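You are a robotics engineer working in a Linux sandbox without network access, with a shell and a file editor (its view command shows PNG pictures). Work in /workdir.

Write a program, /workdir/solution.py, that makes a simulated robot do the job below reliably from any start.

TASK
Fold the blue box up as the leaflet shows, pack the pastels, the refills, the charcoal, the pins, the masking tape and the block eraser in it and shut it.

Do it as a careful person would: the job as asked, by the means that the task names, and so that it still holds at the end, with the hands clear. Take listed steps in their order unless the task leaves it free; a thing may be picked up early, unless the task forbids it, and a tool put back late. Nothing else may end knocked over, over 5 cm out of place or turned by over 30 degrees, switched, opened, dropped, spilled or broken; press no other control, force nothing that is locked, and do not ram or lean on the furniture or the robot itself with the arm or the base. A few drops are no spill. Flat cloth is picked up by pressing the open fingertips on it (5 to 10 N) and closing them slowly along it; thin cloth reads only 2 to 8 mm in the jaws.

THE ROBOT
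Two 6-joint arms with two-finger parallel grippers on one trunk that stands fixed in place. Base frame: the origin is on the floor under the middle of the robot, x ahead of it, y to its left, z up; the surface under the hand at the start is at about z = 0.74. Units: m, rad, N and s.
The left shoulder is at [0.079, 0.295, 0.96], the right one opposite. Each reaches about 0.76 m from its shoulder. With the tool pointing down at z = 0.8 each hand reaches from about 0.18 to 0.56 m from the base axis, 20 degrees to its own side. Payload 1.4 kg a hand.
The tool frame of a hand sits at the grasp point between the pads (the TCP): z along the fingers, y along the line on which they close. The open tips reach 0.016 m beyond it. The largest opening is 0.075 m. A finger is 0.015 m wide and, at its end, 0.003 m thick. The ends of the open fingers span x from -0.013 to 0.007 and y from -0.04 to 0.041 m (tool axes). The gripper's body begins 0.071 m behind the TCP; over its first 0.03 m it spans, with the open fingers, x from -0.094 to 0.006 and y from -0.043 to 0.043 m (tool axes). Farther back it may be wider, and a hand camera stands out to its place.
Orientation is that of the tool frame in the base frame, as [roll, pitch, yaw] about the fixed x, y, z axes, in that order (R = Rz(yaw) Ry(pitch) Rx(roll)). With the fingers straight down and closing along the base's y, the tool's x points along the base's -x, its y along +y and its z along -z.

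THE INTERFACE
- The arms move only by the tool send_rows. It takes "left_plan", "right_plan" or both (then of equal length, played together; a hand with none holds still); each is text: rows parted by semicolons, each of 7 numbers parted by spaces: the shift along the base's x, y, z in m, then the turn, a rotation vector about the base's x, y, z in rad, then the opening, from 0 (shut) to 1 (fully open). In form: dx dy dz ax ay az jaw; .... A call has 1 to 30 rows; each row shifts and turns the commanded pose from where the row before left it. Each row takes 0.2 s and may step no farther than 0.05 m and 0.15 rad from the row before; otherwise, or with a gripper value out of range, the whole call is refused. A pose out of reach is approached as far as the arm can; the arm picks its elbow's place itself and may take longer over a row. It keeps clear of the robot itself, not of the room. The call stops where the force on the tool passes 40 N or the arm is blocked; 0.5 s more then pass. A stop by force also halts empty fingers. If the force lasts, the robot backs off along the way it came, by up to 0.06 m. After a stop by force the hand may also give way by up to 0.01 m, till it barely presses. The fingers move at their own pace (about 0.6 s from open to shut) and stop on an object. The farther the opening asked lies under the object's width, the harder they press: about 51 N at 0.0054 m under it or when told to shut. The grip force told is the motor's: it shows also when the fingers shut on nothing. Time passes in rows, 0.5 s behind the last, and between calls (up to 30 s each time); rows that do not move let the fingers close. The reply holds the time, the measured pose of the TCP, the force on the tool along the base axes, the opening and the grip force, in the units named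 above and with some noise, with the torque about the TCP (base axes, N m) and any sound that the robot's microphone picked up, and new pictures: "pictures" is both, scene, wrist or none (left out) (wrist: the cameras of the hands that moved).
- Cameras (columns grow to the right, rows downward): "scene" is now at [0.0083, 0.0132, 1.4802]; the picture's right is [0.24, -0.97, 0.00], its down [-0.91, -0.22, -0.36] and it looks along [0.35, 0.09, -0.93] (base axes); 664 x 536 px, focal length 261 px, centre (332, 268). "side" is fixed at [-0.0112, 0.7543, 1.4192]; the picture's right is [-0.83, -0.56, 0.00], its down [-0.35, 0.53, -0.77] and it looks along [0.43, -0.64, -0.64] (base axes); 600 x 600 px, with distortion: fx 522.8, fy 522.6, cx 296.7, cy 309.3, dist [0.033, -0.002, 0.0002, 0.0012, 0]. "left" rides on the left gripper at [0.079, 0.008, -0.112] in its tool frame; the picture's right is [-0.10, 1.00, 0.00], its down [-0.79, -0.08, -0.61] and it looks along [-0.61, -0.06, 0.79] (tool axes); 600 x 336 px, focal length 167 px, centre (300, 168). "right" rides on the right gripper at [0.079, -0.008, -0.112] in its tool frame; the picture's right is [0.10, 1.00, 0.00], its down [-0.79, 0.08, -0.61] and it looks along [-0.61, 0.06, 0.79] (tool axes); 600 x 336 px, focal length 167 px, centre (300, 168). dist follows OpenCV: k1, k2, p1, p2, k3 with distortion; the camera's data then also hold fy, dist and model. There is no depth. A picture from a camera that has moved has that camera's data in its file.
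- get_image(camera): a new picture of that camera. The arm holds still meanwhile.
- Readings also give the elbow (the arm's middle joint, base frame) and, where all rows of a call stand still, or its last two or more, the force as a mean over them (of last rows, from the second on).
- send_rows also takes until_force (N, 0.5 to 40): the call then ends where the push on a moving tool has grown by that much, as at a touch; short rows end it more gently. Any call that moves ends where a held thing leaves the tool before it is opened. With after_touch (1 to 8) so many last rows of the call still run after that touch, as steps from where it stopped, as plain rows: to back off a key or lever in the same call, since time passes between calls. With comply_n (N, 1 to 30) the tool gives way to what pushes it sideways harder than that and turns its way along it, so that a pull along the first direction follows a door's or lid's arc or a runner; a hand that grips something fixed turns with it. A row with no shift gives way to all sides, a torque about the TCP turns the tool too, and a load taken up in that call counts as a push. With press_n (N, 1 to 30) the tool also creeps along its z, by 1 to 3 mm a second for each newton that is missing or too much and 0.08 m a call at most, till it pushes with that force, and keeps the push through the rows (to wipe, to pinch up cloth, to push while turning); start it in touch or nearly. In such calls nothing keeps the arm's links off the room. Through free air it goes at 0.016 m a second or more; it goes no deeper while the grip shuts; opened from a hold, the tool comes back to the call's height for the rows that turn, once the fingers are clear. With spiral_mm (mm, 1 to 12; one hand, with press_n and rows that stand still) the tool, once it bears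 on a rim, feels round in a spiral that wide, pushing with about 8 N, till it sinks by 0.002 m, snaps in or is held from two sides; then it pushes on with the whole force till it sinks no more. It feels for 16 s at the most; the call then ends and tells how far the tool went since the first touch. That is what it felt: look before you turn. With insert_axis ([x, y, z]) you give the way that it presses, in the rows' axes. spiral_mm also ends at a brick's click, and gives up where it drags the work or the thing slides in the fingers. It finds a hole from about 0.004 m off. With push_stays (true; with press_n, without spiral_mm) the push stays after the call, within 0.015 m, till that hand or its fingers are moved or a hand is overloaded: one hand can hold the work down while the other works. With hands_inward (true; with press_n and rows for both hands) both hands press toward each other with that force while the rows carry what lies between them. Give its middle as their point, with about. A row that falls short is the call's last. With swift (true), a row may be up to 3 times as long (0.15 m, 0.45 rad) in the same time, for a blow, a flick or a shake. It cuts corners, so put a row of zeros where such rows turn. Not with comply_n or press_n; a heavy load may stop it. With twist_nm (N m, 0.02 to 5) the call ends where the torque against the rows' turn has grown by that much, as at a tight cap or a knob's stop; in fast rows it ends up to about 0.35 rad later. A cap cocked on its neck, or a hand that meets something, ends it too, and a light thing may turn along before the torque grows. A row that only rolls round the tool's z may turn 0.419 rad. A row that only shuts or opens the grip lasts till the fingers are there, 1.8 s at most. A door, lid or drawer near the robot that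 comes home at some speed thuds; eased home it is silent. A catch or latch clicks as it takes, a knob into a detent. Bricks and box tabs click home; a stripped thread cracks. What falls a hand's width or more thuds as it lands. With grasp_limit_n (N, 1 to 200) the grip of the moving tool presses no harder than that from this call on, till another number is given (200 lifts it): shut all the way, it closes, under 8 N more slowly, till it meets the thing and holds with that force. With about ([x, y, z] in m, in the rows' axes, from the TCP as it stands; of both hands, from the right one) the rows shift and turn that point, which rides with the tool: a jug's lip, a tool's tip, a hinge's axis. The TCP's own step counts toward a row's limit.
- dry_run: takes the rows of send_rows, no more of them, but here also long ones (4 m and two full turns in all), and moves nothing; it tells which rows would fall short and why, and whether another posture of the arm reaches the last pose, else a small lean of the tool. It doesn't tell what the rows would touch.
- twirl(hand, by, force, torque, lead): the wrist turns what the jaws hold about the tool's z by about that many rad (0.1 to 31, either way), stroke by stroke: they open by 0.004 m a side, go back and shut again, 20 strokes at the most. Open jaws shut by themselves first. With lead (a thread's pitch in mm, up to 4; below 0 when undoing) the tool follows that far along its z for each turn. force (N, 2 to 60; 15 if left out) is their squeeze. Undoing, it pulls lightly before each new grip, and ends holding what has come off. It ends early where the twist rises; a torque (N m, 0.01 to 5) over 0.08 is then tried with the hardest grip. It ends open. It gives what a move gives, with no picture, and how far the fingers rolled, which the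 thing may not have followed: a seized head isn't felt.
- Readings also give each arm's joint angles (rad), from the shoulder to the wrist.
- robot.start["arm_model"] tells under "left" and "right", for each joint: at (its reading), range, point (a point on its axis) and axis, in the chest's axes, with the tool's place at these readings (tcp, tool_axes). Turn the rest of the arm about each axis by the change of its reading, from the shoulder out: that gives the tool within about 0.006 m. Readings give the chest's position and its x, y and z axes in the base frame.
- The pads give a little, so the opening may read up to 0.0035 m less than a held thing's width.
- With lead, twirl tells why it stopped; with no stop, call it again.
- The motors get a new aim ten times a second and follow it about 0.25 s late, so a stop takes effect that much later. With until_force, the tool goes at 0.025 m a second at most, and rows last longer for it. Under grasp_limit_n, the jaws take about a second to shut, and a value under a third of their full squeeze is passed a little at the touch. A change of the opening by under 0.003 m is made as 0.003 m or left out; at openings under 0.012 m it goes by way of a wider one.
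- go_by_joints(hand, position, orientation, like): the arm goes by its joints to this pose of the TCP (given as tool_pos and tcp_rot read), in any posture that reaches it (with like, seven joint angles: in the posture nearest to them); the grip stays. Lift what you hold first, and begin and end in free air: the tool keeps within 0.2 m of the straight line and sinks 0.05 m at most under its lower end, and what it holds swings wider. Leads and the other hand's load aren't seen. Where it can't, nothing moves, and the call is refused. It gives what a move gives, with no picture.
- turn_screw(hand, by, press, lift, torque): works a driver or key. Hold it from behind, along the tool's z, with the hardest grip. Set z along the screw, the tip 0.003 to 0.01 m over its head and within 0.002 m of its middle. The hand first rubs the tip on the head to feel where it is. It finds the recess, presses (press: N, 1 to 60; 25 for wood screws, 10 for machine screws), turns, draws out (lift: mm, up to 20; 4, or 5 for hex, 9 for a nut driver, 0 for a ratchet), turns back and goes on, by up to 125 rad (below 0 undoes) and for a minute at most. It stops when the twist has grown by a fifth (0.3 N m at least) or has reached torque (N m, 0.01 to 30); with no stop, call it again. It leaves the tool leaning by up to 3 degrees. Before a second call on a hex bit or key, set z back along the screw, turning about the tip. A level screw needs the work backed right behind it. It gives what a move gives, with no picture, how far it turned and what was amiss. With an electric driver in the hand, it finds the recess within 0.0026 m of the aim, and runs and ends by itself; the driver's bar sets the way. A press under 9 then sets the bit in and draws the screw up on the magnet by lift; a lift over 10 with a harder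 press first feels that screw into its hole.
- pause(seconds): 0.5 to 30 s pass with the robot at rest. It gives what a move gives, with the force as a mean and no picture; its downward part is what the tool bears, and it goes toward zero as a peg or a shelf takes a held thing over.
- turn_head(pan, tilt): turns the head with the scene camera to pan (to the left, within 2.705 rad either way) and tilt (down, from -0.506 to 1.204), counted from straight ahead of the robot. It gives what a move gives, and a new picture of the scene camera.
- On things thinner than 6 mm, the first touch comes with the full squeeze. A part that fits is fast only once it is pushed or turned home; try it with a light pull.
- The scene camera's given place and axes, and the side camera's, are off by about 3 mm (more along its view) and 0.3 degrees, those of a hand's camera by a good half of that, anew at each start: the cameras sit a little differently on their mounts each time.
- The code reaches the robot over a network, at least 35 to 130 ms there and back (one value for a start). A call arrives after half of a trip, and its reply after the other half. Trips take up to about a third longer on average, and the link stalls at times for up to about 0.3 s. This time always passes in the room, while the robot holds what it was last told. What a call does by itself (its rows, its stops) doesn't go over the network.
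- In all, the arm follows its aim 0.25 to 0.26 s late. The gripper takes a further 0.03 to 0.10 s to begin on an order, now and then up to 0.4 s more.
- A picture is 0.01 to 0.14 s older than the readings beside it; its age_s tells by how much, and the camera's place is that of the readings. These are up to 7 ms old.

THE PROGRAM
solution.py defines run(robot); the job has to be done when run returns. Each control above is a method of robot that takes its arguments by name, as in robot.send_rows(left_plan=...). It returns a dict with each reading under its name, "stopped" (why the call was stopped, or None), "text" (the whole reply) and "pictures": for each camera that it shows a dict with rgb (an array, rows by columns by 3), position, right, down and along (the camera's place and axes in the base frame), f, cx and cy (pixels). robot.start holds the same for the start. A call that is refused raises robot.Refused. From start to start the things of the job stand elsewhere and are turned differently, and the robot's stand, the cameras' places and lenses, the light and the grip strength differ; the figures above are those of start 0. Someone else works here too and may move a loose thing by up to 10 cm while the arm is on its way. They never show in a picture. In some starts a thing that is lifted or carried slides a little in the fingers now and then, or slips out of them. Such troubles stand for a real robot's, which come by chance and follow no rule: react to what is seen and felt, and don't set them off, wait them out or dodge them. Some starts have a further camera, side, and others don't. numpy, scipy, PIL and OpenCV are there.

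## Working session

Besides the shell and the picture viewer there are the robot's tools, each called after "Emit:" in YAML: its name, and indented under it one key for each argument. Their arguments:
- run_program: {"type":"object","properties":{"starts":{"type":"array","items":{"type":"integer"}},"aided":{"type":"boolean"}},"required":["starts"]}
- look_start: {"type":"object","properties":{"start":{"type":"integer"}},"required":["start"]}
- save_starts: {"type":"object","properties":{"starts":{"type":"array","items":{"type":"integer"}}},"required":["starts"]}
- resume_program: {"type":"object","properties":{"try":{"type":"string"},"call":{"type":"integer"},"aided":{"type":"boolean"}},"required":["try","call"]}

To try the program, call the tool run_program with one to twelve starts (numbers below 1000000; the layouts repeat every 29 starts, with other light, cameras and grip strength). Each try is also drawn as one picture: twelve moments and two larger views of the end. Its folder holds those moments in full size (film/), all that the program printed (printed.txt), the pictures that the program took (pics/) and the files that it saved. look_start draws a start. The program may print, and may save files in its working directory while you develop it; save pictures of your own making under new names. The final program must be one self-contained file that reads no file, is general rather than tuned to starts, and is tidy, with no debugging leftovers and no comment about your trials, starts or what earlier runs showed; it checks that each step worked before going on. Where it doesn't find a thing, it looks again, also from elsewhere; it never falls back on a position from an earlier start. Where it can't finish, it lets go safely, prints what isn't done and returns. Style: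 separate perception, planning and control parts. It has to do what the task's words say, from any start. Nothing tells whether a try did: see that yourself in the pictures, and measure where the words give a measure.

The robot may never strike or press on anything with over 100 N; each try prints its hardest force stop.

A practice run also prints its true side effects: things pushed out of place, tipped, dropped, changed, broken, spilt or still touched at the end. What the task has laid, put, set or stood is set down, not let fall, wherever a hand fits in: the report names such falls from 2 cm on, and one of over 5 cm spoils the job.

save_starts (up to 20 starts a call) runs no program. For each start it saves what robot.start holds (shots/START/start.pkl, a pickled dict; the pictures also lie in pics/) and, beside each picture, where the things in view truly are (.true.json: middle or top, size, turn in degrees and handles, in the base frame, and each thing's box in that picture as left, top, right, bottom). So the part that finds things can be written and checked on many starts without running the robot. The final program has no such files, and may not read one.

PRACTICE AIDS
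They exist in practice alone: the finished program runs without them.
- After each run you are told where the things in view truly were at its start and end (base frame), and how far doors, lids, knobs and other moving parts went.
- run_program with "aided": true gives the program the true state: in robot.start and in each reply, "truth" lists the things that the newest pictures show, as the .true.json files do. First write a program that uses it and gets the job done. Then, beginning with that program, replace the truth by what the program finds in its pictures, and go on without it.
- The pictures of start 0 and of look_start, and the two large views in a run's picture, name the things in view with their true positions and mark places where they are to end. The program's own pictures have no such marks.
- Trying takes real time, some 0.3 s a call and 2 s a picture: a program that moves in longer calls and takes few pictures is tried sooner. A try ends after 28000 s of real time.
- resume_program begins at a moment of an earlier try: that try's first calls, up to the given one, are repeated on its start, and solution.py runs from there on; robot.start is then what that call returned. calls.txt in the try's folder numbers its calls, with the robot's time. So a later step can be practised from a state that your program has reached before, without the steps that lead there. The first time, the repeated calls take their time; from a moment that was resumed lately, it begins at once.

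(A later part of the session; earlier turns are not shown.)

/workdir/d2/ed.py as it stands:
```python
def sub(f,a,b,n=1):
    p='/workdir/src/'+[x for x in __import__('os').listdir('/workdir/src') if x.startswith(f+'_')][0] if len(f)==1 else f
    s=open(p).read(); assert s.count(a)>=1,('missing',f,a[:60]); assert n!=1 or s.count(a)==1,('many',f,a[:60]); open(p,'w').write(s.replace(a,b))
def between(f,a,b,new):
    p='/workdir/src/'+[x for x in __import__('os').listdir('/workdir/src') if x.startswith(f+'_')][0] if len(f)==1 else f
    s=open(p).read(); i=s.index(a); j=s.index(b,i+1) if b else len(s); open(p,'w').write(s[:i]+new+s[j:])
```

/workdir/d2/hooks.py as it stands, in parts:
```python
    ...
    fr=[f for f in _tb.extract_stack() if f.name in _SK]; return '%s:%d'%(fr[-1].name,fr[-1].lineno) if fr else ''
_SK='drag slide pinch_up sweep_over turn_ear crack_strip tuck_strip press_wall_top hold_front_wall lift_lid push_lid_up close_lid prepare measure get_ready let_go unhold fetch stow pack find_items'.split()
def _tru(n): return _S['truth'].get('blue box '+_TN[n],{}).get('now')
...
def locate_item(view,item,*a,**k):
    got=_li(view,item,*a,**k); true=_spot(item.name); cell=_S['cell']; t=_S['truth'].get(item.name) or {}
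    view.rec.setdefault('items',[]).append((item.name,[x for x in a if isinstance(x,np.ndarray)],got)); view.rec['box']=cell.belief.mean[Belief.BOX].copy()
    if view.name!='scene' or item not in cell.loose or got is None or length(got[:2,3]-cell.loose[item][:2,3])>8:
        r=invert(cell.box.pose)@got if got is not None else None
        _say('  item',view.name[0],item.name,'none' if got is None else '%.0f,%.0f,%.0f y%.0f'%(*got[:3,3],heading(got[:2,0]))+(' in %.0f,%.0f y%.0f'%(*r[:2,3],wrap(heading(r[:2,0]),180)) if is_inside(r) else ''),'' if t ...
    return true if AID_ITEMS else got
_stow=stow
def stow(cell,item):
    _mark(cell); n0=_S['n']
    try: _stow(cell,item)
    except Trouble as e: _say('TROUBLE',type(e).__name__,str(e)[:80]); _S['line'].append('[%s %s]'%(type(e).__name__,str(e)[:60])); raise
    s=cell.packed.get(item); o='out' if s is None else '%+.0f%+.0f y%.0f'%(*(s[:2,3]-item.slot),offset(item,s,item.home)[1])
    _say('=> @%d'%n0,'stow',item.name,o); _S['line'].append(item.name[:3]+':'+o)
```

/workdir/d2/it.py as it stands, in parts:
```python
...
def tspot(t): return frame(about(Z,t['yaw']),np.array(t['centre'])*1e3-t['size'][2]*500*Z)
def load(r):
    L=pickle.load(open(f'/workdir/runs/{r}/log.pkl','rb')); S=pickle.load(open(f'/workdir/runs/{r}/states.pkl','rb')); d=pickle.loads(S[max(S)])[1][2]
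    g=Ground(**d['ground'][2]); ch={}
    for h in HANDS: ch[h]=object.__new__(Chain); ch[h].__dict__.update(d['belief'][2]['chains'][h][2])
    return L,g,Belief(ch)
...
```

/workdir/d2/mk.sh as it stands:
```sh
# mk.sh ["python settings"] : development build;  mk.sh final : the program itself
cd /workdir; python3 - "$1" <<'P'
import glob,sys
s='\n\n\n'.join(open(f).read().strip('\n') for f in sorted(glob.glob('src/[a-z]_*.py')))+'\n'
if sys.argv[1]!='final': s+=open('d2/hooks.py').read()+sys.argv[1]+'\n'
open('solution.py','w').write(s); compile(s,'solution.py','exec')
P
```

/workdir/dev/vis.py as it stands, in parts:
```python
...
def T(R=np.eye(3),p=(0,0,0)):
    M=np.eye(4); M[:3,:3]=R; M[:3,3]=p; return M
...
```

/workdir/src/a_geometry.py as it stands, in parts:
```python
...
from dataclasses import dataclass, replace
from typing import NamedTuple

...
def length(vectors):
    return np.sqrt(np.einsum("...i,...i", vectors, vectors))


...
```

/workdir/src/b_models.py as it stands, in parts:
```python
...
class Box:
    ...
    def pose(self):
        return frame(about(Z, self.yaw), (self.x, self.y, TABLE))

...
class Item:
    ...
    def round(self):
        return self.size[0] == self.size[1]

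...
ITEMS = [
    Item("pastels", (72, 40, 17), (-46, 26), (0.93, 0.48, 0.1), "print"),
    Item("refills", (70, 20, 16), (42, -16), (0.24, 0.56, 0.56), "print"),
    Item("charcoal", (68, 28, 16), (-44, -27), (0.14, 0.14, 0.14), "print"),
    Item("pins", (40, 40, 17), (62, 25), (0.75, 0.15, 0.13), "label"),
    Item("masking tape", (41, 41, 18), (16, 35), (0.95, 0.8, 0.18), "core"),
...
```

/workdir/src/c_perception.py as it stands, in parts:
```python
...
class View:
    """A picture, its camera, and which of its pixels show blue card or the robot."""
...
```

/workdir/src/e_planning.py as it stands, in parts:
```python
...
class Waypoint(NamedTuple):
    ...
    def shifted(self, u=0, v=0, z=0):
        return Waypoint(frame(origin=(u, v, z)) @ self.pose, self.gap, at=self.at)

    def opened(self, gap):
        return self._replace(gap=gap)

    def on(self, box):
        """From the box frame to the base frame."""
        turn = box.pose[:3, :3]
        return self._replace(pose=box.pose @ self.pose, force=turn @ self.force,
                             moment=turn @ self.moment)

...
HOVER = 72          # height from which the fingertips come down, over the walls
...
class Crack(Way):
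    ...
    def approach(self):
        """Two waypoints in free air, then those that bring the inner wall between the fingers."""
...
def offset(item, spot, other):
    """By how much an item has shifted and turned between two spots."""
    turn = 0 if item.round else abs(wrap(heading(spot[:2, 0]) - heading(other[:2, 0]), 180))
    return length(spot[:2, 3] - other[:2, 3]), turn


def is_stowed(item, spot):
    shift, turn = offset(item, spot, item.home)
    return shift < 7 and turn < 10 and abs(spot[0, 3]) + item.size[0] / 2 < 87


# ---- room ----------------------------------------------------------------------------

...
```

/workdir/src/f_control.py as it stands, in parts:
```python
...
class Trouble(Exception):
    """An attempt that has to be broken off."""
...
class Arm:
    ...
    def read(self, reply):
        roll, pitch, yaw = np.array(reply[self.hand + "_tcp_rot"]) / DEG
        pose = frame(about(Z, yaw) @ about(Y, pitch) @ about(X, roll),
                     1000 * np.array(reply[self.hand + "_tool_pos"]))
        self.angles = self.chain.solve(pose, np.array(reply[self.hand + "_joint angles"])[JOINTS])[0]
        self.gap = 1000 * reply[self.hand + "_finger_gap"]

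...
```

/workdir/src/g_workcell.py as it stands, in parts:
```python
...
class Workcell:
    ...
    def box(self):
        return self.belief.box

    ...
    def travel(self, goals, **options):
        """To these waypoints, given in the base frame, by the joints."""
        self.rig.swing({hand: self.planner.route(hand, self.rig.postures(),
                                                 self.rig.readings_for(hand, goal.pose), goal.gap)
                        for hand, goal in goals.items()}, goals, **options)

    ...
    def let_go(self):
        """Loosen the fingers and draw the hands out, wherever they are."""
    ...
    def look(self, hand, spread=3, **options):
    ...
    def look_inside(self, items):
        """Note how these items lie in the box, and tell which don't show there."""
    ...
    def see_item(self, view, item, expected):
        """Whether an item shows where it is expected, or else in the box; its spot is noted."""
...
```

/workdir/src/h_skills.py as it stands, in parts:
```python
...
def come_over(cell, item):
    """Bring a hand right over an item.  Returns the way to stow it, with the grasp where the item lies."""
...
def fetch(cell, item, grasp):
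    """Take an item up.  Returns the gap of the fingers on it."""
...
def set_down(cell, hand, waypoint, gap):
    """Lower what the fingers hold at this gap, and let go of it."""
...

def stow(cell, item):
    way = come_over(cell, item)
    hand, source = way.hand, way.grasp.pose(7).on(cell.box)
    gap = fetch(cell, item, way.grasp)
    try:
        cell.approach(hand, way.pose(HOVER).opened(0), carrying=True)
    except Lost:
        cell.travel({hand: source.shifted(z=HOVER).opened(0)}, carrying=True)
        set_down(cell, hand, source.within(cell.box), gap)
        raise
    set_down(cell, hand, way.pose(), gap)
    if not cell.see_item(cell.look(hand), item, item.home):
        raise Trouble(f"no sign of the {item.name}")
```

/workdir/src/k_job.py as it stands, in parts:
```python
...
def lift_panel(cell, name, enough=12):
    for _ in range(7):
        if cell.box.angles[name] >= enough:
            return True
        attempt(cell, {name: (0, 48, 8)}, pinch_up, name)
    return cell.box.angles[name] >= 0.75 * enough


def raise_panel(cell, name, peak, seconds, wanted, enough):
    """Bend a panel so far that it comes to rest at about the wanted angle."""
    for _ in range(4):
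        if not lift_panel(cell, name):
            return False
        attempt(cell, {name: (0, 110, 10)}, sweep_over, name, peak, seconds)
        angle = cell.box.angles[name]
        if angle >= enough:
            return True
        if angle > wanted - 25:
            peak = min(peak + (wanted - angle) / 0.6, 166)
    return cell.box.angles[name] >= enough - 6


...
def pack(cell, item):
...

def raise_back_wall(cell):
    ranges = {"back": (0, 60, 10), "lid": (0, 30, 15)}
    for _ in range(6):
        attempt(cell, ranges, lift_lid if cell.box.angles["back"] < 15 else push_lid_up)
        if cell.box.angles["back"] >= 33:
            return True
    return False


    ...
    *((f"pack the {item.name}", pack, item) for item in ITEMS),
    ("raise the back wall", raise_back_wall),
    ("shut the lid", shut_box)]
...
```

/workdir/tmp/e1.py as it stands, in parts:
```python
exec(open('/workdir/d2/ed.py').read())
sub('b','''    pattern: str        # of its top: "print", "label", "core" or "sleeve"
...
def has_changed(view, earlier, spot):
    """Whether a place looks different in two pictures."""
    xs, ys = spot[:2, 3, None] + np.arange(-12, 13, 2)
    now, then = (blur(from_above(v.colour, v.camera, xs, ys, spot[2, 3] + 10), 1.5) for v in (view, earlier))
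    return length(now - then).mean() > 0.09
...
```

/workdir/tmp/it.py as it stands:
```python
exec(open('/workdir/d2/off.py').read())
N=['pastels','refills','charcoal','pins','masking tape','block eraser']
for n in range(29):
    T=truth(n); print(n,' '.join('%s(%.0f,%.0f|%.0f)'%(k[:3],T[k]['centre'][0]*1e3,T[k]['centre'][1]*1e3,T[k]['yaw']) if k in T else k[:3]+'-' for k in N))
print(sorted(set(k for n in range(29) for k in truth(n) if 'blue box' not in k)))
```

```bash
cd /workdir && cat > tmp/e2.py <<'E'
exec(open('/workdir/d2/ed.py').read())
sub('a','from typing import','from functools import partial\nfrom typing import')
between('h','def stow(cell',None,'''def stow(cell, item):
    way = come_over(cell, item)
    hand, arm = way.hand, cell.rig.arms[way.hand]
    gap = fetch(cell, item, way.grasp)
    try:
        cell.approach(hand, way.pose(HOVER).opened(0), carrying=True)
        set_down(cell, hand, way.pose(), gap)
    except Trouble:
        if arm.opening == 0 and arm.gap > gap - 6:
            cell.travel({hand: way.grasp.pose(7).shifted(z=HOVER).opened(0).on(cell.box)})
            set_down(cell, hand, way.grasp.pose(7), gap)
        raise
    if not cell.see_item(cell.look(hand), item, item.home):
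        raise Trouble(f"no sign of the {item.name}")
''')
between('e','def is_stowed','# ---- room','''def is_clear(item, spot):
    """Whether an item in the box leaves room for the lid's wings and flap."""
    extent = np.full(2, item.size[0] / 2) if item.round else abs(spot[:2, :2]) @ item.size[:2] / 2
    return bool((abs(spot[:2, 3] - (0, 1.5)) + extent < (87.5, 61.5)).all())


def is_stowed(item, spot):
    shift, turn = offset(item, spot, item.home)
    return shift < 7 and turn < 10 and is_clear(item, spot)


''')
sub('k','''def raise_back_wall(cell):''','''def check_contents(cell):
    """Look the packed box over, and set right what has got in the way of the lid."""
    try:
        cell.look_inside(ITEMS)
    except Trouble:
        cell.let_go()
    return all(pack(cell, item) for item in ITEMS if not is_clear(item, cell.packed[item]))


def raise_back_wall(cell):''')
sub('k','''    ("raise the back wall", raise_back_wall),''','''    ("check the contents", check_contents),
    ("raise the back wall", raise_back_wall),''')
sub('k','''    for _ in range(7):
        if cell.box.angles[name] >= enough:''','''    for _ in range(10):
        if cell.box.angles[name] >= enough:''')
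sub('k','''    """Bend a panel so far that it comes to rest at about the wanted angle."""
    for _ in range(4):''','''    """Bend a panel so far that it comes to rest at about the wanted angle."""
    for _ in range(6):''')
sub('/workdir/d2/hooks.py',"let_go unhold fetch stow pack find_items'","let_go unhold fetch stow pack find_items come_over set_down look_inside'")
E
python3 tmp/e2.py; bash d2/mk.sh "AID=False" && python3 -c "import solution" && echo ok
export OMP_NUM_THREADS=1 OPENBLAS_NUM_THREADS=1; cat > tmp/q.py <<'E'
__name__='x'
exec(open('/workdir/d2/it.py').read())
for r,ns in (('082_start33',(35,42,44,57,61)),('082_start43',(69,)),('083_start33',(47,53))):
    L,g,b=load(r); first=None
    for x in L:
        if 'items' not in x: continue
        b.mean=x.get('post_mean',x['mean']); v=View(x['name'],x['pic'],b,x['post'])
        if x['name']=='scene' and first is None: first=v
        if x['n'] in ns:
            nm='refills' if '33' in r else 'pins'; it=next(i for i in ITEMS if i.name==nm); T=tspot(x['truth'][nm])
            near=[a for n,a,_ in x['items'] if n==nm][0]
            cred=(lambda s:has_changed(v,first,s)) if x['name']=='scene' else (lambda s:length(s[:2,3]-near[0][:2,3])<25)
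            t0=time.time(); s=locate_item(v,it,g,*near,credible=cred); print(r,x['n'],None if s is None else (s[:2,3]-T[:2,3]).round(1),[(round(float(s),2),p[:2,3].round()) for s,p in v.fits],'%.1f'%(time.time()-t0))
E
python3 -W ignore tmp/q.py; cat d2/mock.py | head -70
```

```text
ok
082_start33 35 [-3. -3.] [(0.7, array([ 460., -477.]))] 0.4
082_start33 42 [ 0. -7.] [(0.15, array([ 540., -671.])), (0.2, array([320., 271.])), (0.6, array([ 490., -495.])), (0.6, array([ 488., -492.]))] 2.3
082_start33 44 [-4. -3.] [(0.43, array([ 486., -491.]))] 0.3
082_start33 57 [-5.9 -2.2] [(0.46, array([ 483., -230.]))] 0.7
082_start33 61 [-5. -3.] [(0.12, array([ 537., -670.])), (0.67, array([ 484., -231.])), (0.67, array([ 484., -231.]))] 4.0
082_start43 69 [-1.  0.] [(0.58, array([ 463., -258.]))] 0.0
083_start33 47 [-5. -1.] [(0.28, array([ 489., -487.]))] 0.3
083_start33 53 [-2. -2.] [(0.26, array([ 492., -488.]))] 0.3
# mock.py [first-last step] starts... : planning with ideal arms and no vision
exec(open('/workdir/d2/off.py').read())
import traceback
Arm.PLAY=np.zeros(6); Arm.STIFFNESS=Arm.STIFFNESS*1e9
V=os.environ.get('V'); LOG=[]; TIGHT={}
def _play(s,tracks,dwell,**k):
    s.n=getattr(s,'n',0)+1; cell=CELL[0]
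    fr=[f for f in traceback.extract_stack() if 'skills' in f.filename or 'job' in f.filename]; loc='%s:%d'%(fr[-1].name,fr[-1].lineno) if fr else 'lib'
    Q={h:np.array([p[0] for p in tracks[h]]) if h in tracks else s.arms[h].angles[None] for h in HANDS}
    G={h:np.array([p[1] for p in tracks[h]],float) if h in tracks else np.array([s.arms[h].gap],float) for h in HANDS}
    B={h:arm_balls(s.belief.chains[h],Q[h],G[h]) for h in HANDS}; s.t=getattr(s,'t',0)+0.6+0.2*(max(map(len,Q.values()))+dwell)
    def note(k,v,lim):
        if v<lim and v<TIGHT.get((loc,k),99): TIGHT[loc,k]=v
    note('arms',apart(B['left'],B['right']).min(),12)
    for h in tracks:
        ch=s.belief.chains[h]; note('body',off_trunk(B[h]).min(),6); note('joint',100*ch.slack(Q[h]).min(),3)
        if 'close_lid' not in loc: P=apply(invert(cell.box.pose)@ch.forward(Q[h])[0],HAND_BODY); note('hull',min(off_card(P,slabs([cell.box.angles])).min(),P[...,2].min()-5),5)
        a=s.arms[h]; a.angles=a.wanted=a.expected=a.aimed=a.commanded=Q[h][-1]; a.opening=G[h][-1]; a.gap=max(G[h][-1],9); a.wrench=tracks[h][-1][2]
        if 'pinch' in loc and G[h][-1]==0: a.gap=46
Rig._play=_play
Workcell.look=lambda s,*a,**k:None
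def measure(s,ranges):
    L=s.planner.lookouts(ranges,s.hand_cameras); _,h,w=L[0]; s.park(OTHER[h]); s.travel({h:w})
    if V: print('   lookout',[(round(float(x[0]),1),x[1][0]) for x in L])
    if 'inner' in ranges and len(ranges)==1: s.belief.expect_angles({'inner':21},1)
    for n in ranges:
        if n in SIDES or 'wing' in n:
            if s.box.angles[n]>50: s.belief.expect_angles({n:86},1)
Workcell.measure=measure
def mock_ground(n,box):
    v,b=start_view(n); g=survey_ground(v,box); m=np.ones(g.distance.shape,np.uint8); T=truth(n)
    for k,t in T.items():
        if k.endswith('pad'):
            P=lattice((-.5,.5),(-.5,.5))[[0,1,3,2]]*t['size'][:2]@about(Z,t['yaw'])[:2,:2].T*1e3+np.array(t['centre'][:2])*1e3
            cv2.fillPoly(m,[np.rint((P-(MAP_X[0],MAP_Y[0]))/4)[:,::-1].astype(np.int32)],0)
    for k,items in(('felt',('pastels','charcoal','masking tape')),('cork',('refills','pins','block eraser'))):
        if k+' pad' not in T:
            C=np.array([T[i]['centre'][:2] for i in items if i in T])*1e3; y=T[next(i for i in items if i in T)]['yaw']
            if len(C)==3:
                e=np.linalg.svd(C-C.mean(0))[2]; P=lattice((-130,130),(-58,58))[[0,1,3,2]]@e+C.mean(0)
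                cv2.fillPoly(m,[np.rint((P-(MAP_X[0],MAP_Y[0]))/4)[:,::-1].astype(np.int32)],0)
            else: print('no',k,'pad',n)
    g.distance=signed_distance(1-m); return g
_arr=Planner.arrange
def arrange(s,ways,*a,**k):
    t0=time.time(); p=_arr(s,ways,*a,**k); w=p.way
    d=type(ways[0]).__name__[:5]+' '+''.join(x[0] for x in getattr(ways[0],'name','').split())
    if p.grip: LOG.append('%s>%.0f,%.0f,%.0f'%(d,p.box.x,p.box.y,p.box.yaw))
    elif p.room<10: LOG.append('%s!%.0f'%(d,p.room))
    if V: print(d,'room %.0f score %.0f'%(p.room,p.score),w and {k:v for k,v in vars(w).items() if k in('hand','offset','sense','tilt','first')},p.hold and apply(p.hold.pose,TIP_CORNER).round(),'%.1fs'%(time.time()-t0))
    return p
Planner.arrange=arrange
def attempt(cell,ranges,skill,*a):
    skill(cell,*a); cell.unhold()
    if skill is tuck_strip: cell.belief.expect_angles(dict(zip(STRIP,(89.5,80,99))),1); cell.rig.clicks=2
    cell.measure(ranges); return True
Workcell.touch=lambda s,h,w:s.go(h,w)
_shut=Workcell.shut
def shut(s,h,w,f): _shut(s,h,w,f); n=traceback.extract_stack()[-2].name; return dict(pinch_up=46,crack_strip=3).get(n,9)
Workcell.shut=shut
Crack.bend=staticmethod(lambda t:30)
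class Fake: pass
CELL=[0]; exec(os.environ.get('X',''))
for n in map(int,sys.argv[1:]):
    t0=time.time(); LOG.clear(); TIGHT.clear(); r=Fake(); r.start=start(n); c=CELL[0]=Workcell(r); t=truth(n)['blue box']
    c.belief.expect_place((t['centre'][0]*1e3,t['centre'][1]*1e3,t['yaw']),1); c.ground=mock_ground(n,c.box); b0=c.box
    for h in HANDS:
        v,b=start_view(n,h); c.hand_cameras[h]=(replace(v.told,pose=invert(b.chains[h].forward(c.rig.arms[h].angles)[0])@v.told.pose),v.free)
    try:
        c.rig.swing({h:[c.rig.readings_for(h,PARKED[h].pose)] for h in HANDS},PARKED)
```

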